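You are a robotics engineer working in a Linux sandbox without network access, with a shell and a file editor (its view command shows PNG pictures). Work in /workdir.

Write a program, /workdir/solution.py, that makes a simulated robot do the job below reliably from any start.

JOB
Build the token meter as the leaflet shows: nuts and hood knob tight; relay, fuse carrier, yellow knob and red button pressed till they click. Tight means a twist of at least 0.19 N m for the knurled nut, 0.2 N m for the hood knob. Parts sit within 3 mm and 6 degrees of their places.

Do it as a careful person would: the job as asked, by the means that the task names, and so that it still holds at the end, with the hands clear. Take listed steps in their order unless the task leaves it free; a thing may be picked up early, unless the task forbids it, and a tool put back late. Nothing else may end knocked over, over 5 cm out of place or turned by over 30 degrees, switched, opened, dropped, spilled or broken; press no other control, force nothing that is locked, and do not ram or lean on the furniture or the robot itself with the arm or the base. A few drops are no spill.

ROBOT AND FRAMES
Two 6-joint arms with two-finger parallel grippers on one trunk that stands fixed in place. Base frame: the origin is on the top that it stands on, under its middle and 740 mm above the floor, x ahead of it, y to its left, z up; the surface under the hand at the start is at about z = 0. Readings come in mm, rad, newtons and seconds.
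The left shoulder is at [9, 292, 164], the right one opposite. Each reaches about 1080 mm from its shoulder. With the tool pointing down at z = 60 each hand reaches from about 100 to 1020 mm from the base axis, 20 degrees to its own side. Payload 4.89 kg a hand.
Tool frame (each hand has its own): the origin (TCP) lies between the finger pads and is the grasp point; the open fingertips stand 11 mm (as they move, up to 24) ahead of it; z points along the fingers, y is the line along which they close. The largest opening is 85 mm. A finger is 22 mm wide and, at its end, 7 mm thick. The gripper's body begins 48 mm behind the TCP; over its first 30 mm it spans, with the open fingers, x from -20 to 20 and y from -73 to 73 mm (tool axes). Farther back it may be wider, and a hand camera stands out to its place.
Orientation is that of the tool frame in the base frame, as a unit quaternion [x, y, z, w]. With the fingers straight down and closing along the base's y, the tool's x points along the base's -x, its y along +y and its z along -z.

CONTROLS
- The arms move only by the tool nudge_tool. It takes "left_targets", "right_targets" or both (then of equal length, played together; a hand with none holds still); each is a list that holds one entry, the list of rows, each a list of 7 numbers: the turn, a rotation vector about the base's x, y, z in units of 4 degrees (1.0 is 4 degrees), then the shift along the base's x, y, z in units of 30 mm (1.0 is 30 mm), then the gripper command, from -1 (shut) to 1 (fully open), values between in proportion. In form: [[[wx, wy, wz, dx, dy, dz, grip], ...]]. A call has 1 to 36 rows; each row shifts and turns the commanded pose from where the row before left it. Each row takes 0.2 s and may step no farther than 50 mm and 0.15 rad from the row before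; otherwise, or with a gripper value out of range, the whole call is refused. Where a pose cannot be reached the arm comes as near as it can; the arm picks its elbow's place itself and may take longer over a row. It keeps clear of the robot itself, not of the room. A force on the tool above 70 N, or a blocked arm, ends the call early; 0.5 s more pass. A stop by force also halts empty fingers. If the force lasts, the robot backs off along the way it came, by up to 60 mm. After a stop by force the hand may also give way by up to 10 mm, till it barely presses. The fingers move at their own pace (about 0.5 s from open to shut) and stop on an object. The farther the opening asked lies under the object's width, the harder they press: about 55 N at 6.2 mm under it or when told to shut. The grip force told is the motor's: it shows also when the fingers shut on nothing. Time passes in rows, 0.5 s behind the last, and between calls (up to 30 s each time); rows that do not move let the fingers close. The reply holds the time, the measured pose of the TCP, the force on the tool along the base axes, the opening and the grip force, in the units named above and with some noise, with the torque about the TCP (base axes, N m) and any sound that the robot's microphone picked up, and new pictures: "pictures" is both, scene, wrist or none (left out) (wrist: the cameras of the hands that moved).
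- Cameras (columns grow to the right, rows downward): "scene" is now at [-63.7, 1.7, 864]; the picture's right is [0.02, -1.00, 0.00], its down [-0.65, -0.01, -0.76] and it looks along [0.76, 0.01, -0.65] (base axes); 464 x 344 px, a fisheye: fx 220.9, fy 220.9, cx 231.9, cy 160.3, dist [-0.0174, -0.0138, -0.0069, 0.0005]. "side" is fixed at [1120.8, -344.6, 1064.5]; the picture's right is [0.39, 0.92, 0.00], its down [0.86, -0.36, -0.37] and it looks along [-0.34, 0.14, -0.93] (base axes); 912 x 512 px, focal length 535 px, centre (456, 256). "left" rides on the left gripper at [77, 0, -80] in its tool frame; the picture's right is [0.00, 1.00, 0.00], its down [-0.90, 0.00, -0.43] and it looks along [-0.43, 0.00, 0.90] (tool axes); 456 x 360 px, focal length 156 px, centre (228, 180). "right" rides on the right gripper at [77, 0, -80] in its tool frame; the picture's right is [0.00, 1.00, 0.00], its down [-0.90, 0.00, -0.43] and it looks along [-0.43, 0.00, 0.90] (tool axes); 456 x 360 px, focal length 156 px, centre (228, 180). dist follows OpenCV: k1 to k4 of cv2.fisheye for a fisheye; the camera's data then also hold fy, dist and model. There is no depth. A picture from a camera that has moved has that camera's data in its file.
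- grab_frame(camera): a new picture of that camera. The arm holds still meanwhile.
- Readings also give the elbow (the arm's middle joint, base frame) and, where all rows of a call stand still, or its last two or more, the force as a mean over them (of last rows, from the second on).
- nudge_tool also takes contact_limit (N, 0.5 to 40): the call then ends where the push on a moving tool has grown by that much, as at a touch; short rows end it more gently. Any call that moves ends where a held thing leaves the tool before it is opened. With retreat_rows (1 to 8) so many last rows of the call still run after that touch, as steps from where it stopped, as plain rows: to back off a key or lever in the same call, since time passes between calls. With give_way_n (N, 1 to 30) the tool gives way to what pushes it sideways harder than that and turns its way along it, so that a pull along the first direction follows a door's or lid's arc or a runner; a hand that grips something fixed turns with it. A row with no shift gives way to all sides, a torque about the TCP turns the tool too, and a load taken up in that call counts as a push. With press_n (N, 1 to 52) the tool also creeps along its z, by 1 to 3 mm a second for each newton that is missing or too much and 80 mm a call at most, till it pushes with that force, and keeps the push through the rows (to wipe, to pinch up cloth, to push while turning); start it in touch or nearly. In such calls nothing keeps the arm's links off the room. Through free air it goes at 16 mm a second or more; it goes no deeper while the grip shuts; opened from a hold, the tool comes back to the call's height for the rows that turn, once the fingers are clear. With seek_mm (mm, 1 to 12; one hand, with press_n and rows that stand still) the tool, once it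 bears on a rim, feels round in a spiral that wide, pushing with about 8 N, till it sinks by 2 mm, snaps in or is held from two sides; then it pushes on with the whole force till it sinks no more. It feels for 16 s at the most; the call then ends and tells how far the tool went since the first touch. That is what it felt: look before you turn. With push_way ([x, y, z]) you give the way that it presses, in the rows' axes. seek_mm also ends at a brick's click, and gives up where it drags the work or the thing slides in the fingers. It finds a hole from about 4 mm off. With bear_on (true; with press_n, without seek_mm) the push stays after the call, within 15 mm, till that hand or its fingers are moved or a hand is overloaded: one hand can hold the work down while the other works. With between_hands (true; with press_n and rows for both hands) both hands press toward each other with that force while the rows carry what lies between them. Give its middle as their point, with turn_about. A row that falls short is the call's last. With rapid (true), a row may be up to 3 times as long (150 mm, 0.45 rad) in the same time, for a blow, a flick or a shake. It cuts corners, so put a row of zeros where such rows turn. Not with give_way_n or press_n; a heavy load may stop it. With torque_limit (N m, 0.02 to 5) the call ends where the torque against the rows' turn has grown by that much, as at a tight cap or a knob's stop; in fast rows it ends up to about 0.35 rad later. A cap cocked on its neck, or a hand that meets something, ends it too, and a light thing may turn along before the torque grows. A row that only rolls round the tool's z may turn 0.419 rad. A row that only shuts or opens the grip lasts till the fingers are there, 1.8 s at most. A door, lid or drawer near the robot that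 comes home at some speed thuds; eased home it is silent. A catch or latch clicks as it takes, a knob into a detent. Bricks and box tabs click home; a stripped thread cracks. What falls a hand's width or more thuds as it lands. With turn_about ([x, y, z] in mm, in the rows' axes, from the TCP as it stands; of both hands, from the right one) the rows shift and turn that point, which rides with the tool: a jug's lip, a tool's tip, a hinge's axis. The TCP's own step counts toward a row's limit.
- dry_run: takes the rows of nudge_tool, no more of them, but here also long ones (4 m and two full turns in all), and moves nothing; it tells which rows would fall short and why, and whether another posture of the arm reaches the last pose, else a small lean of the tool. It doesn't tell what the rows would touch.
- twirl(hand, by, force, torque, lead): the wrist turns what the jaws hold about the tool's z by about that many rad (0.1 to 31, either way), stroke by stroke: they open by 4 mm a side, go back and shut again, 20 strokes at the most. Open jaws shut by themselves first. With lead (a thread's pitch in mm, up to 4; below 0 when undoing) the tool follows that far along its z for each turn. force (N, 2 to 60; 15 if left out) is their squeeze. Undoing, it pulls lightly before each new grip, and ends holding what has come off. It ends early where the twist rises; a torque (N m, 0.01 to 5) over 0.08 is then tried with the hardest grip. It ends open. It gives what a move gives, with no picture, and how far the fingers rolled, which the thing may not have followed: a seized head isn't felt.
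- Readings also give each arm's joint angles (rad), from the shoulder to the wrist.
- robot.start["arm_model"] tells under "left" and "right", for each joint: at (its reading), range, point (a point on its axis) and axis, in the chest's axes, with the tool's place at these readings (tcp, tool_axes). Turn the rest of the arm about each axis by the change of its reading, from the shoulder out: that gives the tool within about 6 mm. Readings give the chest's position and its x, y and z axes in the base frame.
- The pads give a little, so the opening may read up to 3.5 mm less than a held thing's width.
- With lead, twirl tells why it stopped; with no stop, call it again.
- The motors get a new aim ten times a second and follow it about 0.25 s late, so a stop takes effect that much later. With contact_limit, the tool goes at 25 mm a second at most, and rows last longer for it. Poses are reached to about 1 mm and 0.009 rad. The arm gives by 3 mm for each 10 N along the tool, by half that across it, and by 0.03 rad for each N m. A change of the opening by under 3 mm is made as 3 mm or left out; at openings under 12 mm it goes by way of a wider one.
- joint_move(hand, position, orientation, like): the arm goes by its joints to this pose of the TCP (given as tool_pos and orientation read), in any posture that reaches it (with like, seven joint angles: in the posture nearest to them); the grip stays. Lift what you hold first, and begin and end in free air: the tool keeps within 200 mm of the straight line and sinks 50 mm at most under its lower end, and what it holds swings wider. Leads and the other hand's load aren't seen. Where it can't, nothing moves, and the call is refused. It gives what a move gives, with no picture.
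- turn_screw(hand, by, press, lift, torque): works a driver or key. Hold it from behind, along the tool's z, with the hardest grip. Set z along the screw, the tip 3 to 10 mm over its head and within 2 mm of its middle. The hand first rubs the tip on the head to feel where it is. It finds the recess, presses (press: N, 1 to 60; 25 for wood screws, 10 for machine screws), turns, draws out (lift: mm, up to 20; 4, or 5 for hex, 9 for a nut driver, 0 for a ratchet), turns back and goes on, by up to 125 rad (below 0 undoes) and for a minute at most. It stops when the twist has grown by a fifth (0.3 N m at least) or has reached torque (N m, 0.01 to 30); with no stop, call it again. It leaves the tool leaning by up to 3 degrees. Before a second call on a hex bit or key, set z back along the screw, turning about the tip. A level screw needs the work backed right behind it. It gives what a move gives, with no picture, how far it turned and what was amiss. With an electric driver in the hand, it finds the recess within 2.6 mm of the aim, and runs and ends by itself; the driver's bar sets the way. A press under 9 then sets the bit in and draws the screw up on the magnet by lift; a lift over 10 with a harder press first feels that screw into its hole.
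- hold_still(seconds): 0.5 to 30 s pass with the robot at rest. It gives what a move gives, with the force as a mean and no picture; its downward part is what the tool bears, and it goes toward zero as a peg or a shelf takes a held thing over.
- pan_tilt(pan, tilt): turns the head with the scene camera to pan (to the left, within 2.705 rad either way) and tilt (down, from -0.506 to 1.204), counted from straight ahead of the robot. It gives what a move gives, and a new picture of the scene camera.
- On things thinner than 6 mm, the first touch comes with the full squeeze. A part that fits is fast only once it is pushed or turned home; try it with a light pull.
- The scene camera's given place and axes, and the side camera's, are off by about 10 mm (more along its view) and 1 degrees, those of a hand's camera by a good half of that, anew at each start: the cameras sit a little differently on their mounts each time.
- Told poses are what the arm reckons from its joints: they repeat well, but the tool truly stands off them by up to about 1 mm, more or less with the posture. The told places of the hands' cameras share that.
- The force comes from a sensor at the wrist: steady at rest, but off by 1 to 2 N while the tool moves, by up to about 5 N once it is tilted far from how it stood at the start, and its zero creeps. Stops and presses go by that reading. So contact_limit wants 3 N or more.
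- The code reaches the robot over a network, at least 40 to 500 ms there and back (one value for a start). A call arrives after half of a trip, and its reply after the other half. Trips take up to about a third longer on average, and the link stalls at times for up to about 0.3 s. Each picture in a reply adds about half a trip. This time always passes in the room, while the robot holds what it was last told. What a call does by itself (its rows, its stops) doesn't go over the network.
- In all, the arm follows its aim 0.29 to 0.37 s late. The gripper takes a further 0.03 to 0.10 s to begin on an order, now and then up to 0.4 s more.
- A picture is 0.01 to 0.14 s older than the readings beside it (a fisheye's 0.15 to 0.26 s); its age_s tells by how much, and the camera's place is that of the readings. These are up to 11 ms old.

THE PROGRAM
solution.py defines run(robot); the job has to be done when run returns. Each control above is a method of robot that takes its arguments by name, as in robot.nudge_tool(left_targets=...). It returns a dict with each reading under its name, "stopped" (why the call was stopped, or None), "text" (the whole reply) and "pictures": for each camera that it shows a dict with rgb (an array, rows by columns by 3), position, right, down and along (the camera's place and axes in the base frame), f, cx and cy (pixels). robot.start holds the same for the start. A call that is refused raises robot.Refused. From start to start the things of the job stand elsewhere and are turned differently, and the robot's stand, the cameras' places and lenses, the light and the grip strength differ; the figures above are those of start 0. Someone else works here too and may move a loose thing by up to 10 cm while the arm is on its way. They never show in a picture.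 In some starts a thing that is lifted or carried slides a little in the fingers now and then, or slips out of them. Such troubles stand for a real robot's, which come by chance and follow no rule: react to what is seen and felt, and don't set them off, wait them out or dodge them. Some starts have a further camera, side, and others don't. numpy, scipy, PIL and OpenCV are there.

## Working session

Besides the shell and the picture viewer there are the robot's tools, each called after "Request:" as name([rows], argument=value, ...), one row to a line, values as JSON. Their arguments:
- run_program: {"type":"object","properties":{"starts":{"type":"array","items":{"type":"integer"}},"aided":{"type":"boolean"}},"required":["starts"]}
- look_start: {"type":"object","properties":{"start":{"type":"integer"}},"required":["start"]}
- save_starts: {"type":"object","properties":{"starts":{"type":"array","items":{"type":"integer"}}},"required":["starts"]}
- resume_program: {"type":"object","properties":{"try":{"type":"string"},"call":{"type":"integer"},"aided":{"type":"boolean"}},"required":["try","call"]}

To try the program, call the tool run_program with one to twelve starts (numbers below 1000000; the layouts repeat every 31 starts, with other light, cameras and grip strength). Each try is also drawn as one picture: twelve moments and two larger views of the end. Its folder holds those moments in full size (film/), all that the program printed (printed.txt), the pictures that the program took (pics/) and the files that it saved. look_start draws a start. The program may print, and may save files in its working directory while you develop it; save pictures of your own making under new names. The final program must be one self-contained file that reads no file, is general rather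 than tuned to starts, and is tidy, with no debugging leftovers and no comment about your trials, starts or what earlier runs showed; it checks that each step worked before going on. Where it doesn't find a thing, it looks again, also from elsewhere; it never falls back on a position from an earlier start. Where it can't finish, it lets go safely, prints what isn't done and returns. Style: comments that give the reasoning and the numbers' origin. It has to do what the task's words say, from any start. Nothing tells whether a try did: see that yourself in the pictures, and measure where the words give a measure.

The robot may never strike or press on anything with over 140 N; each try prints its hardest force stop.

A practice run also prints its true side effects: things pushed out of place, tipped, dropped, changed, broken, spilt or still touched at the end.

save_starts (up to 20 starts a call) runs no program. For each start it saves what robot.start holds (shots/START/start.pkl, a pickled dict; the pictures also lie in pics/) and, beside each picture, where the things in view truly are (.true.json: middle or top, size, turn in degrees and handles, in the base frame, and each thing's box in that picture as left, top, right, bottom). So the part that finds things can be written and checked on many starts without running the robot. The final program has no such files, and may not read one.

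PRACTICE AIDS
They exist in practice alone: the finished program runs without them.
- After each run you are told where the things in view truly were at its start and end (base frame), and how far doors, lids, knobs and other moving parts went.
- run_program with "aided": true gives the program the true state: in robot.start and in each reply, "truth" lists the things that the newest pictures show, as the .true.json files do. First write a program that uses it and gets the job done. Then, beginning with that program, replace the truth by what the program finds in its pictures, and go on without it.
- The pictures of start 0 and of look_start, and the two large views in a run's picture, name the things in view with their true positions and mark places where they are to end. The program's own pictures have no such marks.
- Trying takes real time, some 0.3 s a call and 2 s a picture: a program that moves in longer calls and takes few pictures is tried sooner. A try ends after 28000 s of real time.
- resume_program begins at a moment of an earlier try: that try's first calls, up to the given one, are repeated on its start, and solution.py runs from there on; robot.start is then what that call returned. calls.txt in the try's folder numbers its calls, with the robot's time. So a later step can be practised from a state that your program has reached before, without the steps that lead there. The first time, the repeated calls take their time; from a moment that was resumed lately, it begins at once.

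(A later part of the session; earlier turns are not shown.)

```bash
cd /workdir && cat src/m5_grasps.py src/m6_hand.py
```

```text
# ---------------------------------------------------------------- choosing grasps

SIDES = ('right', 'left')
LEANS = sorted(range(-55, 56, 5), key=abs)
ASIDES = sorted(np.linspace(-0.4, 0.4, 9), key=abs)   # off the middle, as shares of the length


@dataclasses.dataclass(eq=False)
class Grasp:
    """A hand's tool pose in the frame of the part that it holds."""
    side: str
    tool: np.ndarray
    width: float
    play: float = 10.0   # how much wider the fingers open to pass the part
    slack: float = 4.0   # how much higher they may stop and still hold it

    @property
    def gap(self):
        return min(self.width + self.play, 85.0)


def tool_for(grip, yaw, lean):
    """The tool pose for a grip, leaning about the closing line so that the pads stay flat."""
    a = math.radians(abs(lean))
    # The pad's end has cut corners; this is how far they hang below a point 8 mm up the pad.
    hang = max(8 * math.cos(a) + 8 * math.sin(a), 5 * math.cos(a) + 11 * math.sin(a))
    return (flat(grip.x, grip.y, yaw + (90 if grip.axis == 'x' else 0), grip.tips + hang)
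            @ turn('y', lean) @ DOWN @ shift(z=8 - fingertip(grip.width)))


def upright(T):
    return T[2, 2] > 0.7


def extent(kind, T):
    """The lowest and highest corner of the box round a part in the pose T."""
    x, y, z = kind.size
    corners = apply(T, list(itertools.product((-x / 2, x / 2), (-y / 2, y / 2), (0, z))))
    return corners.min(0), corners.max(0)


def resting(kind, T):
    """The part turned as in T, with its middle over the origin and its underside at z = 0."""
    low, high = extent(kind, T)
    return shift(*(-(low + high)[:2] / 2), -low[2]) @ T


def rests(kind):
    """The ways in which a part can rest: upright, upside down, or with its top toward x."""
    lying = [turn('y', 90) @ turn('z', spin) for spin in (0, 90, 180, 270)]
    return [resting(kind, T.round()) for T in (np.eye(4), turn('x', 180), *lying)]


def stance(kind, T):
    """Splits a pose into the rest that is nearest to it and the frame in which it rests so."""
    rest = max(rests(kind), key=lambda rest: rest[2, :3] @ T[2, :3])
    return T @ inv(rest), rest


def lies_flat(kind, T):
    """Whether a part in that pose rests on the mat, as nearly as pictures can tell."""
    frame = stance(kind, T)[0]
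    return abs(frame[2, 3]) < 2.5 and frame[2, 2] > math.cos(math.radians(7))


def unrolled(kind, T):
    """Any roll about its axis will do for a round part. With this one, its y axis lies level."""
    if kind.turns != ROUND or abs(T[2, 2]) > 0.99:
        return T
    return T @ turn('z', math.degrees(math.atan2(-T[2, 1], -T[2, 0])))


def turned_over(kind, T):
    return T @ shift(z=kind.size[2]) @ turn('x', 180)


def grasps_on(kind, rest, leans, sides=SIDES, grips=None):
    """Grasps from above on a part that rests so, the most upright first."""
    yaws = (0, 180)
    if upright(rest):
        grips = grips or kind.grips
    else:
        x, y, z = 2 * extent(kind, rest)[1] * (1, 1, 0.5)
        grips = grips or [Grip(axis, width, max(2, z - 16)) for axis, width in (('y', y), ('x', x))]
    if kind.turns == ROUND and abs(rest[2, 2]) > 0.7:
        yaws = ROUND
    return [Grasp(side, inv(rest) @ tool_for(grip, yaw, lean), grip.width)
            for lean in leans for side in sides for grip in grips for yaw in yaws
            if grip.width < 81]


def tight_grasps(kind, T, depth, play):
    """Every grasp of that depth on a part that may be slanted or hemmed in, the steepest first."""
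    grasps, is_round = [], kind.turns == ROUND
    leans = [lean for lean in LEANS if lean % 15 == 0]
    for rest, solid in itertools.product(rests(kind), kind.bulk[:1] if is_round else kind.bulk):
        low, high = np.sort(apply(rest, np.reshape(solid, (2, 3))), axis=0)
        middle, size = (low + high) / 2, high - low
        if rest[2, :3] @ T[2, :3] > 0.5 and np.median(size) > 11.5:
            # A round part on its side has to be held below its axis.
            top = middle[2] + 2 if is_round and not rest[2, 2] else high[2]
            tips = max(top - depth, 2)
            grips = [Grip('xy'[k], size[k], tips, *(middle + aside * size * (k, 1 - k, 0))[:2])
                     for aside in ASIDES[:1 if is_round else None] for k in (0, 1)]
            grasps += [dataclasses.replace(grasp, play=play, slack=max(top - tips - 4, 1))
                       for grasp in grasps_on(kind, rest, leans, grips=grips)]
    downward = {grasp: np.abs(T[2, :3] @ grasp.tool[:3, :3]) for grasp in grasps}
    return sorted((grasp for grasp, (_, y, z) in downward.items() if y < 0.75 and z > 0.6),
                  key=lambda grasp: -downward[grasp][2].round(2))


def landings(kind, grasp):
    """The poses in which a grasp can let the part go, with 55 degrees of lean at most.

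    The flat parts do not stand on edge, but fall upright from a slant of up to 60 degrees.
    """
    level = [rest for rest in rests(kind) if abs(rest[2, :3] @ grasp.tool[:3, 1]) < 0.01]
    slants = [resting(kind, turn(axis, tilt)) for axis in 'xy'
              for tilt in (20, -20, 35, -35, 50, -50) if kind in (BOARD, COVER)]
    return [rest for rest in level + slants if (rest @ grasp.tool)[2, 2] < -0.57]


def fallen(landing):
    """The rest in which a part ends that was let go so."""
    return np.eye(4) if landing[2, 2] > 0.5 else landing


def way_up(tools):
    """The direction that leads most steeply up along the faces of the pads."""
    across = tools[..., :3, 1]
    return unit((0, 0, 1) - across[..., 2:] * across)


def grasp_clearance(kind, grasp, poses, room):
    """For each pose of the part, the least room while the hand comes down to it and closes."""
    hand = Solids([(np.eye(4), finger_boxes(grasp.gap) + HAND_BOXES)])
    passes = (kind.turns == ROUND or
              Solids([(np.eye(4), kind.bulk)]).distance_to_solids(hand, grasp.tool[None])[0] > 0.5)
    tools = np.reshape(poses, (-1, 4, 4)) @ grasp.tool
    least = np.where(passes & (hand.lowest(tools) > 1), np.inf, -1)
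    for height, gap in ((0, grasp.gap), (20, grasp.gap), (40, grasp.gap), (0, grasp.width)):
        left = least > 0
        if left.any():
            there = tools[left]
            there[:, :3, 3] += height * way_up(there)
            least[left] = np.minimum(least[left], clearance(grasp.side, there, gap, room, (), True))
    return least


def workable(kind, grasp, poses, room, need=CLEAR):
    return grasp_clearance(kind, grasp, poses, room) > need


def fitting_choices(kind, place, room):
    """Grasps that can put a part in its place, each with the pose in which the part then ends."""
    # Only the hood has play enough to go on from a leaning hand, or from the far arm.
    grasps = (grasps_on(kind, np.eye(4), (0, -10, 10, -20, 20, -30, 30)) if kind is HOOD
              else grasps_on(kind, np.eye(4), (0,), ['right'], kind.grips[:1]))
    for grasp in grasps:
        if kind.turns == ROUND:
            ends = [place @ tool_for(kind.grips[0], 0, 0) @ inv(grasp.tool)]
        else:
            ends = [place @ turn('z', yaw) for yaw in kind.turns]
        for end in ends:
            tools = [shift(z=z) @ end @ grasp.tool for z in (0, 90)]
            if (clearance(grasp.side, tools, grasp.width, room) > 2 * CLEAR).all():
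                yield grasp, end
                break


def righting_choices(kind, rest, sides):
    """Grasps that lean by about 45 degrees, each with the rest a quarter turn nearer upright."""
    for yaw in (0,) if rest[0, 2] > 0.7 else (0, 90, 180, 270):
        before = turn('z', yaw) @ rest
        x, y, z = 2 * extent(kind, before)[1] * (1, 1, 0.5)
        after = stance(kind, turn('y', -90) @ before)[1]
        # Toward the end that comes up, since the leaning pads hang 11.3 mm below where they hold.
        grip = Grip('y', y, max(1.7, z / 2 - 10), max(x / 8, 13 - x / 2))
        for lean, side, sign in itertools.product((45, 52, 38), sides, (1, -1)):
            if y < 81:
                tool = tool_for(grip, 90 - 90 * sign, sign * lean)
                yield Grasp(side, inv(before) @ tool, y), after


def free_spots(kind, rest, room, near):
    """Poses in which the part would rest on open mat, the nearest first."""
    places = sorted(itertools.product(range(580, 960, 30), range(-640, 260, 30)),
                    key=lambda at: math.dist(at, near))
    spots = np.array([flat(x, y, yaw) for x, y in places for yaw in range(0, 360, 30)]) @ rest
    return spots[room.distance_to_solids(Solids([(np.eye(4), kind.bulk)]), spots) > 22]


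class Transfers:
    """Plans how a part gets to its place.

    A part that lies on its side, or where no fitting grasp reaches it, is first set down on a
    spot from which the rest can be done. The tool poses to avoid are those of failed grasps.
    """

    def __init__(self, thing, fits, room, avoid=()):
        self.kind, self.start, self.fits, self.room = thing.kind, thing.pose, fits, room
        self.avoid = avoid
        self.near = (thing.pose[:2, 3] + 2 * fits[0][1][:2, 3]) / 3
        self.spots, self.destinations = {}, {}

    def moves(self, rest, leans, sides):
        """Grasps on the part as it rests, each with the rest in which it can set the part down."""
        plain = [(grasp, rest) for grasp in grasps_on(self.kind, rest, leans, sides)]
        return plain if upright(rest) else [*righting_choices(self.kind, rest, sides), *plain]

    def onward(self, rest, stops):
        """Grasps from which the part reaches its place with that many more stops on the mat."""
        if stops:
            return (grasp for grasp, after in self.moves(rest, (0, -20, 20), ['right'])
                    if self.destination(grasp, after, stops - 1) is not None)
        return (grasp for grasp, _ in self.fits if upright(rest))

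    def destination(self, grasp, rest, stops):
        """The nearest spot that this grasp can serve and an onward grasp can take from."""
        key = (grasp.side, grasp.tool.tobytes(), rest.tobytes(), stops)
        if key not in self.destinations:
            self.destinations[key] = next(self.handovers(grasp, rest, stops), None)
        return self.destinations[key]

    def handovers(self, grasp, landing, stops):
        kind, rest = self.kind, fallen(landing)
        if next(self.onward(rest, stops), None) is None:
            return
        if rest.tobytes() not in self.spots:
            self.spots[rest.tobytes()] = free_spots(kind, rest, self.room, self.near)
        spots, slant = self.spots[rest.tobytes()], inv(rest) @ landing
        for chunk in np.array_split(spots, len(spots) // 200 + 1):
            # With room to spare, since the part will not end exactly on the spot.
            chunk = chunk[workable(kind, grasp, chunk @ slant, self.room, 2 * CLEAR)]
            for second in self.onward(rest, stops) if len(chunk) else ():
                yield from chunk[workable(kind, second, chunk, self.room, 3 * CLEAR)] @ slant

    def room_for(self, grasp):
        """The room for a grasp on the part as it lies; none if much the same has failed."""
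        tool = self.start @ grasp.tool
        if any(apart(tool, other)[0] < 5 and np.abs(np.diag(inv(tool) @ other)).min() > 0.93
               for other in self.avoid):
            return -1
        return grasp_clearance(self.kind, grasp, self.start, self.room)[0]

    def first_stops(self, moves, *needs):
        """The moves that have the needed room, each with its spot; those with few stops first."""
        room_for = functools.cache(self.room_for)
        for stops, need, (grasp, after) in itertools.product(range(3), needs, moves):
            if (stops or upright(fallen(after))) and room_for(grasp) > need:
                spot = self.destination(grasp, after, stops)
                if spot is not None:
                    yield grasp, spot, False

    def options(self):
        """Next transfers, the best first: a grasp, where it leads, and if that is the place."""
        kind, rest = self.kind, stance(self.kind, self.start)[1]
        if lies_flat(kind, self.start):
            for grasp, end in self.fits if upright(rest) else ():
                if self.room_for(grasp) > CLEAR:
                    yield grasp, end, True
            yield from self.first_stops(self.moves(rest, LEANS, SIDES), 3 * CLEAR, CLEAR)
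            yield from self.first_stops(self.moves(rest, LEANS, SIDES), 0.5)
        # The less room there is, the less the fingers open and the shallower they hold.
        for depth, play, need in ((16, 10, 2), (16, 6, 1), (12, 6, 1), (9, 6, 1),
                                  (12, 5, 0.2), (9, 5, 0.2), (6, 5, 0.2), (4, 5, 0.1)):
            moves = [(grasp, after) for grasp in tight_grasps(kind, self.start, depth, play)
                     for after in landings(kind, grasp)]
            yield from self.first_stops(sorted(moves, key=lambda move: -move[1][2, 2]), need)


# ---------------------------------------------------------------- one hand

class Hand:
    """Moves one arm and keeps its last readings."""

    def __init__(self, robot, side):
        self.robot, self.side = robot, side
        self.opening = 85.0
        self.mount = np.eye(4)   # how the camera truly sits, seen from where it is told to be
        self.load = []           # the pose in the tool frame and the boxes of what it holds
        self.clicked = False
        self.read(robot.start)
        self.aim = self.tool

    def read(self, reply):
        self.reply = reply
        axes = Rotation.from_quat(reply[f'{self.side}_orientation']).as_matrix()
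        self.tool = pose(reply[f'{self.side}_tool_pos'], axes)
        self.gap = reply[f'{self.side}_finger_gap']
        self.force = np.array(reply[f'{self.side}_ft_force'])
        self.twist = reply[f'{self.side}_moment'][2]
        # A push fit snaps as it goes home and pops as it comes out again.
        for sound in re.findall(r'\b(snap|pop)\b', reply['text']):
            self.clicked = sound == 'snap'

    def row(self, a, b):
        spin = Rotation.from_matrix(b[:3, :3] @ a[:3, :3].T).as_rotvec(degrees=True)
        return [*(spin / 4).tolist(), *((b - a)[:3, 3] / 30).tolist(), self.opening / 42.5 - 1]

    def send(self, tools, pictures=None, **limit):
        """Runs through the poses, one row each. Returns whether the limit ended it early."""
        for first in range(0, len(tools), 36):
            batch = tools[first:first + 36]
            options = {f'{self.side}_targets': [list(map(self.row, [self.aim, *batch], batch))]}
            if pictures and first + 36 >= len(tools):
                options['pictures'] = pictures
            self.read(self.robot.nudge_tool(**options, **limit))
            stopped = self.reply['stopped'] or ''
            self.follow(batch[-1], stopped)
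            if 'asked' in stopped:
                return True
            if 'left the tool' in stopped:
                raise Slipped(f'the part slipped out of the {self.side} hand')
            if stopped:
                raise Trouble(stopped)
        return False

    def follow(self, goal, stopped):
        """Keeps track of the pose that the motors aim at, since rows count from there."""
        if "row's line" in stopped:
            a, b, at = (to_chart(self.side, T) for T in (self.aim, goal, self.tool))
            self.aim = from_chart(np.array([a + unit(b - a) * (unit(b - a) @ (at - a))]))[0]
        elif stopped or np.linalg.norm(self.force) < 3 and apart(goal, self.tool)[0] > 8:
            note('resync', apart(goal, self.tool))  #D
            self.aim = self.tool
        else:
            self.aim = goal

    def move(self, goal, stride=20, **options):
        a, b = to_chart(self.side, self.aim), to_chart(self.side, goal)
        return self.send(from_chart(steps_between(a, b, stride, 6)), **options)

    def rise(self, height, stride=10, **options):
        return self.move(shift(z=height) @ self.aim, stride, **options)

    def lower(self, height, limit=5, way=np.array((0, 0, 1))):
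        """Goes down along the way till the TCP is at that height. Returns whether it touched."""
        step = way * (height - self.tool[2, 3]) / way[2]
        return self.move(shift(*step) @ self.aim, 2, contact_limit=limit)

    def swing(self, goal, opening, stride, **limit):
        """Sets the fingers, then rolls the wrist to the goal by so many degrees a row."""
        angle, self.opening = change(self.aim, goal)[5], opening
        angles = np.linspace(-angle, 0, math.ceil(abs(angle) / stride) + 1)
        return self.send([self.aim, *(goal @ turn('z', a) for a in angles)], **limit)

    def grip(self, opening, **options):
        self.opening = min(max(opening, 0.0), 85.0)
        self.send([self.aim] * 2, **options)

    def settle(self, goal, stride=8):
        """Goes to the goal and makes up for the miss. The joints step by about 1 mm at the tool."""
        self.move(goal, stride)
        for _ in range(3):
            if np.hypot(*(goal - self.tool)[:2, 3]) < 0.55 and apart(self.tool, goal)[1] < 0.6:
                break
            self.move(nudged(self.aim, 0.8 * change(self.tool, goal)))

    def press(self, most, deepest):
        """Pushes down till a click, that force or that height of the TCP.

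        The arm gives about 1 mm for each 2 N, so a stroke of 3 mm adds 6 N at most. Returns the
        greatest force that was borne before the last stroke.
        """
        borne = 0.0
        for _ in range(20):
            if self.clicked or self.force[2] > most or self.tool[2, 3] < deepest:
                break
            borne = max(borne, self.force[2])
            self.rise(-3, 1)
        return borne

    def ease_off(self):
        for _ in range(4):
            if self.force[2] > 4:
                self.rise(self.force[2] / 2 - 1, 3)

    def way_to(self, goal, room):
        return route(self.side, self.aim, goal, max(self.gap, self.opening), room, self.load)

    def travel(self, goal, room, **options):
        """Goes to the goal by a way that is clear of the room."""
        corners = self.way_to(goal, room)
        if corners is None:
            raise Trouble(f'the {self.side} hand has no free way to {goal[:3, 3].round()}')
        legs = [list(from_chart(steps_between(a, b, 25 if self.load else 35, 6)))
                for a, b in zip(corners, corners[1:])]
        # The arm follows 0.3 s late and would cut a corner at which the rows do not wait.
        tools = [tool for leg in legs for tool in leg + leg[-1:]] + legs[-1][-1:]
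        # A thing may have been moved under the goal, so the last of a descent goes by touch.
        hanging = Solids([(np.eye(4), finger_boxes(self.opening)), *self.load])
        low = sum(hanging.lowest(np.array(legs[-1])) < HOOD.size[2])
        if not low or corners[-1][2] > corners[-2][2]:
            self.send(tools, **options)
            return
        self.send(tools[:-low - 2])
        if self.send(tools[-low - 2:], contact_limit=15, **options):
            raise Trouble(f'the {self.side} hand met something on its way')

    def look(self, tools, room):
        """Takes a picture from the first of these poses that it can get to."""
        for tool in tools:
            if (clearance(self.side, tool, self.opening, room, self.load)[0] > 2 * CLEAR
                    and self.way_to(tool, room)):
                self.travel(tool, room, pictures='wrist')
                return View(self)
        raise Trouble(f'the {self.side} hand has no room for a look')
```

```bash
cd /workdir && cat src/m8_job.py
```

```text
# ---------------------------------------------------------------- the job

PARKED = {'left': shift(500, 450, 380) @ DOWN, 'right': shift(560, -600, 340) @ DOWN}
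CAMERA = shift(77, 0, -80)
# Points over which each hand takes a picture, so that every part shows in two or more.
STATIONS = {'right': ((680, -240), (860, -230), (860, -540), (650, -560)),
            'left': ((650, 170), (860, 240))}
OFFSETS = np.mgrid[-3:3.1:0.25, -3:3.1:0.25].reshape(2, -1).T   # where a seat may truly be
SQUEEZE = 12.0   # an opening this far under a part's width gives the full grip
TIGHT = 0.28     # N m; the job asks for 0.19 and 0.2, and the sensor is good to about 0.03
# The rolls between which the fingers work a nut. Beyond them they would strike the cover's handle.
STROKE = (-66, 34)
PATIENCE = 8     # failures in a row after which a part is given up


def overlooks(point, heights, headings=(0, 40, -40, 180), leans=(0, 10, 20, 30, 40)):
    """Tool poses from which the camera sees the point from that high over it, clear of the pads."""
    for height, lean, heading in itertools.product(heights, leans, headings):
        back = height * math.tan(math.radians(7 + lean))
        yield (shift(*point) @ turn('z', heading) @ shift(-back, 0, height) @ turn('y', -lean)
               @ DOWN @ inv(CAMERA))


def nearest_first(point):
    return SIDES[::-1] if point[1] > 60 else SIDES


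def close_looks(tool):
    """Tool poses from which the camera sees what lies between the fingers of that pose."""
    return (tool @ shift(-aside, 0, -back) for back in (50, 75, 100, 140)
            for aside in (65, 40, 20, 0))


def is_seated(thing, step, place):
    """Whether a loose part stands in its seat already, as when it was let go there."""
    offsets = (change(place @ turn('z', yaw), thing.pose) for yaw in thing.kind.turns)
    return any(math.hypot(*off[:2]) < 2.5 and off[2] < step.engaged
               and np.linalg.norm(off[3:]) < (5 if thing.kind.size[0] > 30 else 14)
               for off in offsets)


def take_as_upside_down(hand, thing):
    """Corrects the belief about a part whose two ends look alike, held or not."""
    thing.pose = turned_over(thing.kind, thing.pose)
    hand.load = [(turned_over(thing.kind, held), boxes) for held, boxes in hand.load]


class Job:
    def __init__(self, robot):
        self.hands = {side: Hand(robot, side) for side in SIDES}
        self.bench = Bench()
        self.to_do = list(STEPS)
        self.surveys = 0
        self.misses = []   # the tool poses of the grasps that failed since the last good one

    def use(self, side):
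        """That hand, once the other one is out of its way."""
        for other in self.hands.values():
            if other.side != side and apart(other.aim, PARKED[other.side])[0] > 5:
                other.travel(PARKED[other.side], self.bench.room())
        return self.hands[side]

    # ------------------------------------------------------------ looking

    def overlook(self, point, *poses, sides=None):
        """A picture of the point from the first of these overlooks for which a hand has room."""
        for side in sides or nearest_first(point):
            tools = np.array(list(overlooks(point, *poses)))
            tools = tools[clearance(side, tools, 85, self.bench.room()) > 4 * CLEAR]
            if len(tools):
                hand = self.use(side)
                hand.opening = 85.0
                return [hand.look(tools, self.bench.room())]
        return []

    def surround(self, point, height, sides=None):
        """Pictures of the point from its left and its right."""
        return [view for way in (1, -1) for view in self.overlook(
            point[:2] - (0, 40 * way), [height], way * np.array((90, 60, 30, 0)), sides=sides)]

    def inspect(self, thing):
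        """Close, slanting pictures of a part from as many sides as can be reached."""
        point, views = thing.middle(), []
        heights = (75 + max(thing.kind.size)) * np.array((1, 1.3, 1.7))
        for side in nearest_first(point):
            for heading in (0, 90, 180, -90) if len(views) < 3 else ():
                views += self.overlook(point, heights, heading + np.array((0, 30, -30)),
                                       (25, 40, 10), sides=[side])
        for view in views: keep('inspect', view, kind=thing.kind.name, pose=thing.pose)  #D
        return views

    def prepare(self):
        """Calibrates the cameras and finds the leaflet, the plate and the parts."""
        bench, views = self.bench, []
        for hand in self.hands.values():
            pair = [View(hand)]
            hand.opening = 40.0
            hand.rise(max(400 - hand.tool[2, 3], 0), 30, pictures='wrist')
            pair.append(View(hand))
            calibrate_on_fingers(hand, pair)
            views += pair
        self.find_leaflet(views)
        self.find_parts()
        self.locate_meter()

    def find_leaflet(self, views):
        leaflet = Thing(LEAFLET, np.eye(4))
        # The plate and the hood side by side look a little like it, so an early match must be good.
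        for height, enough in ((440, 1.8), (500, 1.7), (560, 1.4)):
            for point in ((560, -240), (700, -420), (700, -60)):
                views = views + self.overlook(point, [height], sides=['right'])
            score, leaflet.pose = self.bench.find(leaflet, views, ((330, 800), AREA[1]), [shift()])
            if score > enough * SURE:
                self.bench.leaflet = leaflet
                return
        raise Trouble('the leaflet, which the arms must keep clear of, was not found')

    def survey(self):
        """Pictures of the whole mat, from other places than the last time."""
        height, dx, dy = ((325, 0, 0), (250, 40, 130), (250, -40, -130))[self.surveys % 3]
        self.surveys += 1
        views = [view for side, points in STATIONS.items() for x, y in points
                 for view in self.overlook((x + dx, y + dy), [height], sides=[side])]
        for view in views: keep('survey', view)  #D
        return views

    def find_parts(self):
        """Finds the plate and the parts. While one of them is doubtful, it adds more pictures."""
        bench, views = self.bench, []
        for enough in (1.3 * SURE, 1.15 * SURE, 0):
            views += self.survey()
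            if bench.take_stock([PLATE, *(step.kind for step in STEPS)], views) > enough:
                break
        bench.plate = next((thing for thing in bench.things if thing.kind is PLATE), None)
        if not bench.plate:
            raise Trouble('the back plate was not found')
        bench.plate.fitted, bench.plate.lost = True, False

    def locate_meter(self):
        """Measures the meter from all sides, and searches for it if it has been moved."""
        bench = self.bench
        for _ in range(3):
            at = bench.plate.pose[:3, 3]
            views = (self.overlook(at, [260], sides=['right']) + self.surround(at, 200, ['right'])
                     + self.overlook(at, [220], (150, -150), sides=['right']))
            for view in views: keep('plate', view, kind=PLATE.name, pose=bench.plate.pose)  #D
            if (bench.measure_meter(views, (6, 4, 3, 2, 1.5))
                    and bench.measure_meter(views, camera=1)):
                return
            bench.find_meter(views)
        raise Trouble('the back plate is not to be found')

    def sight(self, thing):
        """Pictures of a part that stands as it did, where it was or nearby. Else it is lost."""
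        bench, at = self.bench, thing.pose[:3, 3]
        views = self.overlook(at[:2], [260])
        for view in views: keep('high', view, kind=thing.kind.name, pose=thing.pose)  #D
        thing.lost = not (views and (bench.recognise(thing, views)
                                     or bench.recognise(thing, views + self.surround(at, 200))))
        return views

    def check_round(self, thing, views):
        """Looks for the neighbours that are gone from their places; they may be in the way now."""
        for other in self.bench.missing(views[0]) if views else ():
            if other is not thing:
                note('MISSING', other.kind.name)  #D
                self.sight(other)

    def locate(self, kind):
        """Finds a loose part of that kind. Returns it and the pictures that show it."""
        bench = self.bench
        if not any(thing.kind is kind for thing in bench.loose()):
            bench.things.append(Thing(kind, bench.plate.pose, lost=True))
        thing = next(thing for thing in bench.loose() if thing.kind is kind)
        views = [] if thing.lost else self.sight(thing)
        if thing.lost:
            return thing, self.hunt(thing)
        self.check_round(thing, views)
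        return thing, views

    def hunt(self, thing):
        """Looks for a part that may lie any way up: round where it was, then all over the mat."""
        bench, was, at = self.bench, thing.pose, thing.middle()
        thing.lost, height = True, 200 + 0.6 * max(thing.kind.size)
        for area in (around(at, 250), AREA, AREA):
            views = (self.survey() if area is AREA
                     else self.overlook(at[:2], [height + 50]) + self.surround(at, height))
            for view in views: keep('around', view, kind=thing.kind.name, pose=thing.pose)  #D
            self.check_round(thing, views)
            best = (0.0, was, [])
            for point in itertools.islice(bench.traces(thing, views, area), 3) if views else ():
                thing.pose = shift(*(point - at)) @ was
                close = self.inspect(thing)
                note('trace', point, len(close)); dump(self, 'hunt', thing=bench.things.index(thing), point=point)  #D
                if close:
                    found = (*bench.identify(thing, close, point), close)
                    best = max(best, found, key=lambda match: match[0])
                # Another part of its colour may come near this score.
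                if best[0] > 1.4 * SURE:
                    break
            if best[0] > 1.2 * SURE:
                thing.pose, thing.lost = best[1], False
                return best[2]
            thing.pose = was
        raise Trouble(f'the {thing.kind.name} was not found')

    # ------------------------------------------------------------ handling

    def take(self, thing, grasp, views):
        """Closes the fingers on the part. Returns a picture of it as it is gripped."""
        hand, bench, kind = self.use(grasp.side), self.bench, thing.kind
        # From close by one side will do, unless the part's height and slant are unknown too.
        on_mat = lies_flat(kind, thing.pose)
        views = [] if on_mat else list(views)
        hand.opening = 85.0
        looks = [*close_looks(thing.pose @ grasp.tool), *overlooks(thing.middle(), (170, 220))]
        views.append(hand.look(looks, bench.room()))
        keep('close', views[-1], kind=kind.name, pose=thing.pose)  #D
        reaches = (9, 6, 4, 3, 2, 1.5) if on_mat else (3, 2)
        T, share = bench.refine(thing, thing.pose, views, reaches)
        note('close', change(thing.pose, T), share)  #D
        if share < 0.25:
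            raise Trouble(f'the {kind.name} is not where it was seen')
        way = way_up(T @ grasp.tool)
        above = shift(*(40 * way)) @ T @ grasp.tool
        # Wider fingers hide less of the part, but on the meter there is no room for them.
        hand.grip(grasp.gap + 20 * on_mat)
        hand.travel(above, bench.room(), pictures='wrist')
        keep('above', View(hand), kind=kind.name, pose=T)  #D
        thing.pose, share = bench.refine(thing, T, [*views, View(hand)], (3, 2, 1.5, 1.5))
        note('above', change(T, thing.pose), share)  #D
        goal = thing.pose @ grasp.tool
        hand.opening = grasp.gap
        hand.settle(shift(*(40 * way)) @ goal)
        if hand.lower(goal[2, 3], 5, way) and hand.tool[2, 3] > goal[2, 3] + grasp.slack:
            raise Trouble(f'the fingers met something over the {kind.name}')
        hand.grip(grasp.width - SQUEEZE, pictures='wrist')
        # The opening reads true to 0.4 mm; a round part may be gripped a little off its middle.
        closed, under = hand.gap, 0.4 + 0.03 * grasp.width
        if not (-under < closed - grasp.width < 2.5 if on_mat else abs(closed - grasp.width) < 5):
            hand.grip(grasp.gap)
            raise Trouble(f'the fingers closed to {closed} mm on the {kind.name}')
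        # The pads square and centre the part across their faces.
        held = inv(grasp.tool)
        held[[0, 2], 3] = (inv(hand.tool) @ thing.pose)[[0, 2], 3]
        hand.load, hand.clicked, thing.lost = [(held, kind.bulk)], False, not on_mat
        keep('gripped', View(hand), kind=kind.name, pose=hand.tool @ held)  #D
        return View(hand)

    def lift(self, hand, thing):
        """Lifts the part off the mat, or clear of the meter's rods."""
        T = hand.tool @ hand.load[0][0]
        height = 20 if lies_flat(thing.kind, thing.pose) else 92 - extent(thing.kind, T)[0][2]
        # The heaviest part weighs under 4 N. More means that it is caught on something.
        if hand.rise(max(height, 10), 5, contact_limit=8):
            thing.pose = hand.tool @ hand.load[0][0]
            self.release(hand)
            raise Trouble(f'the {thing.kind.name} is stuck')

    def set_down(self, hand, thing, spot):
        """Carries the part to that pose on the mat and lets go once it stands."""
        goal = spot @ inv(hand.load[0][0])
        hand.travel(shift(z=22) @ goal, self.bench.room(thing))
        hand.lower(goal[2, 3] - 10, 4)
        note('set down', hand.tool[2, 3] - goal[2, 3])  #D
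        # If it touches too early or too late, it is not held as was thought.
        thing.lost |= abs(hand.tool[2, 3] - goal[2, 3]) > 2.5 or not lies_flat(thing.kind, spot)
        thing.pose = spot
        self.release(hand)

    def release(self, hand, play=7):
        """Opens by that much and takes the fingers straight up, out of the way."""
        hand.load = []
        hand.grip(hand.gap + play)
        hand.rise(max(40, 95 - hand.tool[2, 3]), 5)

    def seat(self, hand, thing, step, goal):
        """Lowers the part into its seat. Where it bears on the rim, it tries again a little aside.

        The measured place is good to about 1 mm, and the tightest seats have 0.5 mm of play. Each
        miss rules out the places round it, and the likeliest place left is tried next. A touch
        below the rim means that the part has met the bevel round the seat.
        """
        chance, touches = np.exp(-(OFFSETS ** 2).sum(1) / 3), np.zeros((0, 3))
        near = np.linalg.norm(OFFSETS[:, None] - OFFSETS, axis=-1) < 0.7
        for k in range(12 if step.kind is HOOD else 30):
            dips = touches[:, 2].max(initial=0) - touches[:, 2]
            beside = np.linalg.norm(OFFSETS[:, None] - touches[:, :2], axis=-1) < 1.5
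            offset = OFFSETS[(near @ (chance * (1 + 4 * beside[:, dips > 1.2].any(1)))).argmax()]
            hand.settle(shift(*offset, step.entry + 3) @ goal, 5)
            hand.lower(goal[2, 3] - 4)
            touches = np.vstack([touches, (hand.tool - goal)[:3, 3]])
            note('lowered', k, touches[-1])  #D
            if touches[-1, 2] < step.engaged:
                return
            for tried, left in ((touches[-1, :2], 0.1), (offset, 0.6)):
                chance[np.linalg.norm(OFFSETS - tried, axis=1) < 0.7] *= left
            hand.rise(step.entry + 3 - touches[-1, 2], 3)
        raise Trouble(f'the {step.kind.name} does not go into its seat')

    def click_in(self, hand, thing, goal):
        """Presses the part till it clicks, and lets go."""
        kind, home = thing.kind, goal[2, 3]
        # The right way up, a block is a tight fit. Upside down it drops in, and never clicks.
        loose = hand.press(45, home + 1.5) < 13 and kind in BLOCKS
        hand.press(18 if loose else 45, home - 3)
        hand.ease_off()
        note('pressed', (hand.tool - goal)[:3, 3], loose, hand.clicked)  #D
        if hand.clicked or not loose:
            self.release(hand)
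        if not hand.clicked and not loose:
            # It slid in the pads. The shut fingertips can push harder.
            top = pose(apply(thing.pose, (0, 0, kind.size[2] + fingertip(0))), goal[:3, :3])
            hand.grip(0)
            hand.settle(shift(z=18) @ top)
            hand.lower(top[2, 3] - 3)
            hand.press(55, top[2, 3] - 3)
            hand.ease_off()
            note('tip pressed', (hand.tool - top)[:3, 3], hand.clicked)  #D
            hand.rise(30)
        if not hand.clicked:
            if kind in BLOCKS:
                take_as_upside_down(hand, thing)
            raise Trouble(f'the {kind.name} does not click')

    def screw_down(self, hand, thing, goal):
        """Turns the part down its thread of 1 mm pitch, stroke by stroke, till it is tight."""
        kind = thing.kind
        width, left = kind.grips[0].width, hand.tool[2, 3] - goal[2, 3]
        hand.load = []
        hand.grip(width + 4)
        # From here on the fingers turn about the thread's axis, wherever they held the part.
        on_axis = (thing.pose @ tool_for(kind.grips[0], 0, 0))[:3, 3]
        hand.settle(shift(z=left) @ pose(on_axis, goal[:3, :3]))
        centre = shift(z=-left) @ hand.aim
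        for stroke in range(34):
            # The fingers stay high enough for their links to pass over the return rod.
            first, last = (shift(z=max(left, 2.5)) @ centre @ turn('z', a) for a in STROKE)
            hand.swing(first, width + 4, 20)
            idle = hand.twist
            # A light push starts the thread. Slow strokes near its end keep the stop gentle.
            snug = hand.swing(shift(z=-2 * (stroke < 4)) @ last, width - SQUEEZE,
                              14 if left > 0.7 else 6, torque_limit=0.12)
            left -= apart(first, hand.tool)[1] / 360
            note('stroke', apart(first, hand.tool)[1], snug, left, hand.twist - idle)  #D
            if hand.gap < width - 4.5:
                raise Trouble(f'the {kind.name} is no longer between the fingers')
            # The rest goes in small steps, and the twist is read at rest after each.
            while snug and apart(hand.aim, last)[1] > 4:
                hand.move(hand.aim @ turn('z', 3))
                note('twist', apart(first, hand.tool)[1], hand.twist - idle)  #D
                snug = hand.twist - idle > 0.05
                if hand.twist - idle > TIGHT:
                    self.release(hand, 4)
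                    if left > 2.5:
                        raise Trouble(f'the {kind.name} jams before the end of its thread')
                    return
        self.release(hand, 4)
        raise Trouble(f'the {kind.name} does not get tight')

    def insert(self, thing, step, end, gripped):
        """Brings the held part over its place and into its seat. Returns its pose when home."""
        hand, bench, kind = gripped.hand, self.bench, thing.kind
        base, held = bench.base_of(step), hand.load[0][0]
        place = inv(base.pose) @ end
        view = hand.look((shift(z=step.entry + z) @ end @ inv(held) for z in range(12, 120, 8)),
                         bench.room(thing))
        keep('held', view, kind=kind.name, pose=view.tool @ held)  #D
        thing.pose = view.tool @ held
        if has_slid(gripped, view, kind.shape, held):
            raise Trouble(f'the {kind.name} has slid in the fingers')
        # The hood hides the whole plate, but its pegs guide it from 3 mm off.
        if kind is not HOOD and not bench.measure_meter([view]):
            raise Trouble('the meter is not where it was')
        if base is not bench.plate:
            bench.measure_part(base, view)
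        self.seat(hand, thing, step, base.pose @ place @ inv(held))
        return base.pose @ place

    def finish(self, hand, thing, step, end):
        """Makes the seated part fast, lets go, and looks whether it sits in its place."""
        bench, goal = self.bench, end @ inv(hand.load[0][0])
        thing.pose = end
        if step.finish == 'screw':
            self.screw_down(hand, thing, goal)
        elif step.finish == 'click':
            try:
                self.click_in(hand, thing, goal)
            finally:
                thing.fitted = hand.clicked
        else:
            self.release(hand)
        # A click or a tight thread is proof enough.
        thing.fitted = step.finish != 'set'
        hand.opening = 85.0
        view = hand.look([*close_looks(goal), *overlooks(thing.middle(), (170, 220))], bench.room())
        keep('fitted', view, kind=thing.kind.name, pose=thing.pose, plate=bench.plate.pose)  #D
        if not bench.measure_part(thing, view) and not thing.fitted:
            raise Trouble(f'the {thing.kind.name} does not sit in its place')
        thing.fitted = True

    # ------------------------------------------------------------ step by step

    def plan(self, thing, fits):
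        """The next transfer.

        Only if there is no other may the elbow pass the leaflet more closely, or a grasp that
        has failed be tried again.
        """
        # On the open mat a single miss is chance, and no fault of the grasp.
        chance = len(self.misses) < 2 and lies_flat(thing.kind, thing.pose)
        for avoid, spare in itertools.product(([] if chance else self.misses, []), (0, -5)):
            room = self.bench.room(thing, spare=spare)
            for option in Transfers(thing, fits, room, avoid).options():
                return option
        raise Trouble(f'no hand can bring the {thing.kind.name} to its place')

    def transfer(self, thing, step, grasp, end, home, views):
        """Takes the part home, or to a spot on the mat. If it will not go home, it is put back."""
        hand = self.hands[grasp.side]
        gripped = self.take(thing, grasp, views)
        self.lift(hand, thing)
        if not home:
            return self.set_down(hand, thing, end)
        try:
            self.finish(hand, thing, step, self.insert(thing, step, end, gripped))
        except Trouble as trouble:
            if hand.load and not isinstance(trouble, Slipped):
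                note('putting back', trouble)  #D
                self.lift(hand, thing)
                self.set_down(hand, thing, gripped.tool @ hand.load[0][0])
            raise

    def advance(self, thing, views, step, only_fetch):
        """Moves the part once: to a better spot on the mat, or home. Returns whether it is done."""
        bench = self.bench
        if step.kind is HOOD and lies_flat(HOOD, thing.pose):
            # Once in the hand, the hood hides the meter.
            self.locate_meter()
        place = bench.base_of(step).pose @ step.place
        fits = list(fitting_choices(step.kind, place, bench.room(*bench.things)))
        if not fits:
            raise Trouble(f'no hand reaches the place of the {step.kind.name}')
        if step.finish != 'set' and is_seated(thing, step, place):
            note('SEATED', change(place, thing.pose))  #D
            grasp, end = fits[0]
            thing.pose = shift(z=(thing.pose - end)[2, 3]) @ end
            self.finish(self.take(thing, grasp, views).hand, thing, step, end)
            return True
        grasp, end, home = self.plan(thing, fits)
        note('plan', thing.kind.name, grasp.side, round(math.degrees(math.acos(min(1, -(thing.pose @ grasp.tool)[2, 2])))), grasp.width, home, grasp.play, six(thing.pose), six(end))  #D
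        if not (home and only_fetch):
            self.misses.append(thing.pose @ grasp.tool)
            self.transfer(thing, step, grasp, end, home, views)
            self.misses = []
        return home

    def do(self, step, only_fetch=False):
        """Repeats till the part is home. After any trouble it looks afresh at meter and part."""
        in_a_row = 0
        for _ in range(30):
            thing = None
            try:
                if in_a_row and step.kind is not HOOD:
                    self.locate_meter()
                thing, views = self.locate(step.kind)
                if self.advance(thing, views, step, only_fetch):
                    return
                in_a_row = 0
            except Trouble as trouble:
                print(f'{step.kind.name}: {trouble}')
                note('TROUBLE', trouble)  #D
                for hand in self.hands.values():
                    if hand.load:
                        thing.pose = hand.tool @ hand.load[0][0]
                self.let_go()
                if thing and thing.fitted:
                    return
                if thing:
                    thing.lost = True
                in_a_row += 1
                if in_a_row == PATIENCE:
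                    break
        raise Trouble(f'the {step.kind.name} could not be fitted')

    def let_go(self):
        """Puts down whatever a hand still holds, right where it is, and lifts low hands."""
        for hand in self.hands.values():
            with contextlib.suppress(Trouble):
                if hand.load and hand.gap > hand.opening + 2:
                    hand.lower(20, 4)
                    self.release(hand)
            hand.load = []
            with contextlib.suppress(Trouble):
                if hand.tool[2, 3] < 120:
                    hand.rise(50, 5, contact_limit=15)

    def build(self):
        if 'STATE' in globals(): restore(self); self.prepare = lambda: None  #D
        self.prepare()
        while self.to_do:
            note('STEP', len(STEPS) - len(self.to_do), self.to_do[0].kind.name); dump(self)  #D
            if self.to_do[0].kind is HOOD:
                # The hood would bar the way to parts that lie far behind the meter.
                for step in self.to_do[1:]:
                    self.do(step, only_fetch=True)
            self.do(self.to_do[0])
            if self.to_do.pop(0).kind is HOOD:
                self.bench.close_meter()

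    def withdraw(self):
        self.let_go()
        for side in SIDES:
            with contextlib.suppress(Trouble):
                self.use(side)


def run(robot):
    robot = Spy(robot)  #D
    job = Job(robot)
    try:
        job.build()
        print('The token meter is built.')
    except (Trouble, robot.Refused) as trouble:
        note(traceback.format_exc())  #D
        print(f'Stopped: {trouble}. Not fitted:', ', '.join(step.kind.name for step in job.to_do))
    job.withdraw()
```

```bash
cd /workdir && cat src/m7_bench.py
```

```text
# ---------------------------------------------------------------- what stands where

AREA = ((450, 1030), (-850, 450))   # the mat in x and y, wherever the robot stands along it
SURE = 0.9                          # a match this good is the part; see Bench.match
# Yaws that the colours alone hardly tell apart; the edges do.
LIKE_TURNS = {**dict.fromkeys(BLOCKS, (0, 90)), COVER: (0, -12, 12, -24, 24),
              **dict.fromkeys((LEAFLET, PLATE, BOARD, TRACK, HOOD), (0, 180))}


def as_seen(view, step, T):
    """The pose that looks to the view as T would look to its camera moved by that step."""
    return view.camera @ inv(nudged(view.camera, step)) @ T


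def calibrate_on_fingers(hand, views):
    """Finds how the camera sits on the hand from where it sees the pads."""
    def fit(mount, spread, reaches):
        hand.mount = mount
        step, share = align(lambda x: [(view, pad_edges(view.gap), as_seen(view, x, view.tool), ())
                                       for view in views], spread, reaches)
        return share, nudged(mount, step)

    starts = itertools.product(range(-12, 13, 4), range(-12, 13, 4), range(-18, 19, 9))
    rough = max((fit(shift(*start), (8, 8, 12, 0.1, 0.1, 0.1), (6, 4, 2)) for start in starts),
                key=lambda found: found[0])
    share, hand.mount = fit(rough[1], (8, 8, 12, 0.6, 0.6, 0.6), (2, 1.5, 1.5))
    note('mount', hand.side, six(hand.mount), share)  #D


def around(point, reach=170):
    return [(at - reach, at + reach) for at in point[:2]]


class Bench:
    """The leaflet, the plate and the parts, as they were last seen."""

    def __init__(self):
        self.leaflet = self.plate = None
        self.things = []

    def fitted(self):
        return [thing for thing in self.things if thing.fitted]

    def loose(self):
        return [thing for thing in self.things if not thing.fitted]

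    def base_of(self, step):
        return next(thing for thing in self.fitted() if thing.kind is step.base)

    def room(self, *without, spare=0):
        """All that the arms keep clear of. Till the leaflet is found it may be anywhere."""
        leaflet = (self.leaflet.solids(spare) if self.leaflet
                   else [(np.eye(4), [box(700, 0, 740, 1600, 0, 275)])])
        return Solids([(np.eye(4), FURNITURE), *leaflet,
                       *(solid for t in self.things if t not in without for solid in t.solids())])

    def screens(self, view, thing, T):
        """What may hide the thing, if it stood in the pose T."""
        near = [t for t in self.things if t is not thing
                and apart(t.pose, T)[0] < 60 + max(t.kind.size) + max(thing.kind.size)]
        return [(view.tool, view.fingers), *((t.pose, t.kind.shape) for t in near)]

    def refine(self, thing, T, views, reaches):
        """Fits the thing's edges, starting from T. Returns its pose and the share of them found."""
        frame, rest = stance(thing.kind, T)
        if lies_flat(thing.kind, T):
            frame, spread = flat(*frame[:2, 3], yaw_of(frame)), (5, 5, 0.1, 0.01, 0.01, 5)
        else:
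            spread = (5, 5, 4, 12, 12, 12)
        screens = [self.screens(view, thing, T) for view in views]
        step, share = align(lambda x: [(view, thing.kind.shape, nudged(frame, x) @ rest, hiding)
                                       for view, hiding in zip(views, screens)], spread, reaches)
        return nudged(frame, step) @ rest, share

    def search(self, thing, views):
        """A search by colour in which the other things cannot be taken for this one."""
        others = [t for t in self.things if t is not thing]
        backdrop = [t for t in others if thing.lost and t.kind is not thing.kind]
        blanked = [t for t in (*others, self.leaflet) if t and t not in backdrop]
        return Search(thing.kind, views, blanked, backdrop)

    def match(self, thing, T, search):
        """How well colours and edges agree with a pose near T, and that pose.

        The contrast counts twice and the share of edges once. Shadows and other things seldom
        pass 0.8, while the part itself gives about 1.5.
        """
        # The colours place a large thing less exactly than a small one.
        wide = (20, 14, 9) if thing.kind is LEAFLET else ()
        T, share = self.refine(thing, T, search.views, (*wide, 5, 3, 2, 1.5))
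        return 2 * search.contrast(T)[0] + share, T

    def find(self, thing, views, area, ways):
        """The best match in the area for a thing that rests in one of these ways."""
        search, found = self.search(thing, views), [(0.0, thing.pose)]
        for T in search.level_poses(area, ways):
            frame, rest = stance(thing.kind, T)
            for yaw in LIKE_TURNS.get(thing.kind, (0,)):
                found.append(self.match(thing, frame @ turn('z', yaw) @ rest, search))
        note('find', thing.kind.name, sorted(round(f[0], 2) for f in found)[::-1][:4], six(max(found, key=lambda match: match[0])[1]))  #D
        return max(found, key=lambda match: match[0])

    def take_stock(self, kinds, views):
        """Finds these parts anew, the large ones first. Returns the score of the worst match.

        Parts of one colour pass for each other at a low score, so the good matches choose first.
        """
        self.things, worst = [], np.inf
        missing = sorted(kinds, key=lambda kind: -np.prod(kind.size))
        for enough in (1.4 * SURE, 0.7 * SURE):
            for kind in list(missing):
                thing = Thing(kind, np.eye(4))
                ways = [rests(kind)[k] for k in ((2, 0) if kind in BLOCKS else (0,))]
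                score, thing.pose = self.find(thing, views, AREA, ways)
                if score > enough:
                    thing.lost, worst = score < SURE, min(worst, score)
                    self.things.append(thing)
                    missing.remove(kind)
        return 0.0 if missing else worst

    def recognise(self, thing, views):
        """Finds a loose part that stands as it did, where it was or nearby."""
        score, T = self.match(thing, thing.pose, self.search(thing, views))
        note('recognise', thing.kind.name, score, change(thing.pose, T))  #D
        # The hood's long edges still match well after a shift along them.
        if score < (2 if thing.kind is HOOD else 1.3) * SURE:
            other = self.find(thing, views, around(T[:3, 3]), [stance(thing.kind, T)[1]])
            if other[0] > score + 0.2:
                score, T = other
        if score > SURE:
            thing.pose = T
        return score > SURE

    def traces(self, thing, views, area):
        """Points at which a lost part may be: on the mat or on other things, and likely nearby."""
        size, room, at = thing.kind.size, self.room(thing), thing.middle()

        def chance(points):
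            support = np.minimum(room.distance_to_points(points), points[:, 2])
            away = np.linalg.norm((points - at)[:, :2], axis=1)
            return (support < min(size) + 6) / (1 + (away / 200) ** 2)

        return self.search(thing, views).leads(area, np.arange(4, 100, 8) + size[2] / 4, chance)

    def judge(self, thing, T, search):
        """Like match, but it tells one way up from another, whose outline may be much the same.

        Edges count against a pose if they cross what should be plain faces. So does reaching
        into the mat, while lying flat on it is a little likelier than any slant.
        """
        kind, views = thing.kind, search.views
        score, T = self.match(thing, self.refine(thing, T, views, (7, 5, 3))[0], search)
        stray, own = sum(view.stray_edges(kind.shape, T, self.screens(view, thing, T))
                         for view in views)
        sunk = max(-1.5 - apply(T, kind.shape.edges(np.zeros(3), 2)[0])[:, 2].min(), 0)
        DETAIL.append((score - stray / (own + 20) - 0.05 * sunk + 0.04 * lies_flat(kind, T), T, score, stray / (own + 20), search.contrast(T)[0], sunk))  #D
        return score - stray / (own + 20) - 0.05 * sunk + 0.04 * lies_flat(kind, T), T

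    def hole_shade(self, thing, T, views):
        """How much darker a knob's hole, or the inside of the cup, is than the face round it.

        A plain face stays under 0.25 and an opening passes 0.4, so an end that no view shows counts
        as 0.33.
        """
        circle, shades = np.array([turn('z', angle)[:3, 0] for angle in range(0, 360, 15)]), []
        rings = 1.8 * circle, 6.5 * circle
        if thing.kind is CUP:
            rim = np.array((39, 21, 0))
            T, rings = turned_over(CUP, T), (12 * circle, np.clip(50 * circle, -rim, rim))
        for view in views:
            facing = unit(apply(inv(T), view.camera[:3, 3]))[2] < -0.4
            if facing and view.shows(T[None, :3, 3], self.screens(view, thing, T)).all():
                middle, face = (sample(view.rgb, view.project(apply(T, ring))).mean(-1)
                                for ring in rings)
                shades.append(1 - (np.quantile(middle, 0.25) + 10) / (np.median(face) + 10))
        note('hole', np.array(shades))  #D
        return np.mean(shades or 0.33)

    def identify(self, thing, views, point):
        """Finds from close views how a lost part lies round the point. Returns score and pose."""
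        kind, search, starts = thing.kind, self.search(thing, views), []
        rough = sorted(search.free_poses(point), key=lambda match: -match[0])
        for T in [T for contrast, T in rough[:30] if contrast > rough[0][0] - 0.15]:
            frame, rest = stance(kind, unrolled(kind, T))
            starts.append(T)
            if frame[2, 3] < 7 and frame[2, 2] > 0.9:
                starts.append(flat(*apply(T, (0, 0, kind.size[2] / 2))[:2], yaw_of(frame)) @ rest)
        score, T = max((self.judge(thing, unrolled(kind, T), search) for T in starts),
                       key=lambda match: match[0])
        # Where the two ends look alike, the part is taken to point as it did.
        if kind in (*BLOCKS, MAGNET, RAIL) and T[:3, 2] @ thing.pose[:3, 2] < 0:
            T = turned_over(kind, T)
        if kind in (*KNOBS, CUP):
            T = max(T, turned_over(kind, T), key=lambda end: self.hole_shade(thing, end, views))
        note('identify', kind.name, score, six(stance(kind, unrolled(kind, T))[0]), stance(kind, unrolled(kind, T))[1][2, :3])  #D
        return score, unrolled(kind, T)

    def missing(self, view):
        """The loose parts that are not where this view should show them."""
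        for thing in self.loose():
            T, size = thing.pose, max(thing.kind.size)
            outline = apply(T, thing.kind.shape.edges(np.zeros(3), 5)[0])
            # A large part that was moved still covers some of its old place, so it must score more.
            if (not thing.lost and apart(view.camera, T)[0] < 350 + size
                    and view.shows(outline, self.screens(view, thing, T)).mean() > 0.5
                    and self.match(thing, T, self.search(thing, [view]))[0] < SURE + size / 600):
                yield thing

    def close_meter(self):
        """What is under the hood can be forgotten."""
        self.things = [t for t in self.things if t.kind in (PLATE, HOOD) or not t.fitted]

    def move_meter(self, motion):
        for thing in self.fitted():
            thing.pose = motion @ thing.pose

    def measure_meter(self, views, reaches=(4, 2.5, 1.5, 1.5), camera=1e-3):
        """Fits the plate with all that is on it as one body. Returns whether it is there.

        The arm's reckoning is off by up to 1 mm, differently in each posture, so the meter is
        measured anew from where the hand is to work. With views from several sides the camera's
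        place on the hand is corrected as well.
        """
        guides = [(view, t, self.screens(view, t, t.pose)) for view in views
                  for t in self.fitted() if t.kind in (PLATE, HOOD)]
        plate = self.plate.pose

        def motion(x):
            return plate @ flat(*x[6:9], x[9] - plate[2, 3]) @ inv(plate)

        x, share = align(lambda x: [(view, t.kind.shape, as_seen(view, x[:6], motion(x) @ t.pose),
                                     hiding) for view, t, hiding in guides],
                         np.r_[camera * np.array((2, 2, 2, 0.4, 0.4, 0.4)), 2, 2, 1, 0.15], reaches)
        note('meter', x if camera > 0.1 else x[6:], share)  #D
        if share > 0.38:
            self.move_meter(motion(x))
            views[0].hand.mount = nudged(views[0].hand.mount, x[:6])
        return share > 0.38

    def measure_part(self, thing, view):
        """Fits one part of the meter by itself. Returns whether it is in its place."""
        T, screens = thing.pose, self.screens(view, thing, thing.pose)
        x, share = align(lambda x: [(view, thing.kind.shape, T @ flat(*x), screens)],
                         (2, 2, 2), (4, 3, 2, 1.5, 1.5))
        note('part', thing.kind.name, x, share)  #D
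        there = share > 0.25 and math.hypot(*x[:2]) < 3.5
        if there:
            thing.pose = T @ flat(*x)
        return there

    def find_meter(self, views):
        """Searches for the meter round where it was, by its hood if that is on."""
        guide = [t for t in self.fitted() if t.kind in (PLATE, HOOD)][-1]
        everything, self.things = self.things, self.loose()
        height = guide.pose[2, 3]
        T = self.find(guide, views, around(guide.pose[:3, 3], 250), [shift(z=height)])[1]
        self.things, motion = everything, flat(*T[:2, 3], yaw_of(T), height) @ inv(guide.pose)
        self.move_meter(motion)
        if not self.measure_meter(views, (9, 6, 4, 3, 2, 1.5)):
            self.move_meter(inv(motion))
```

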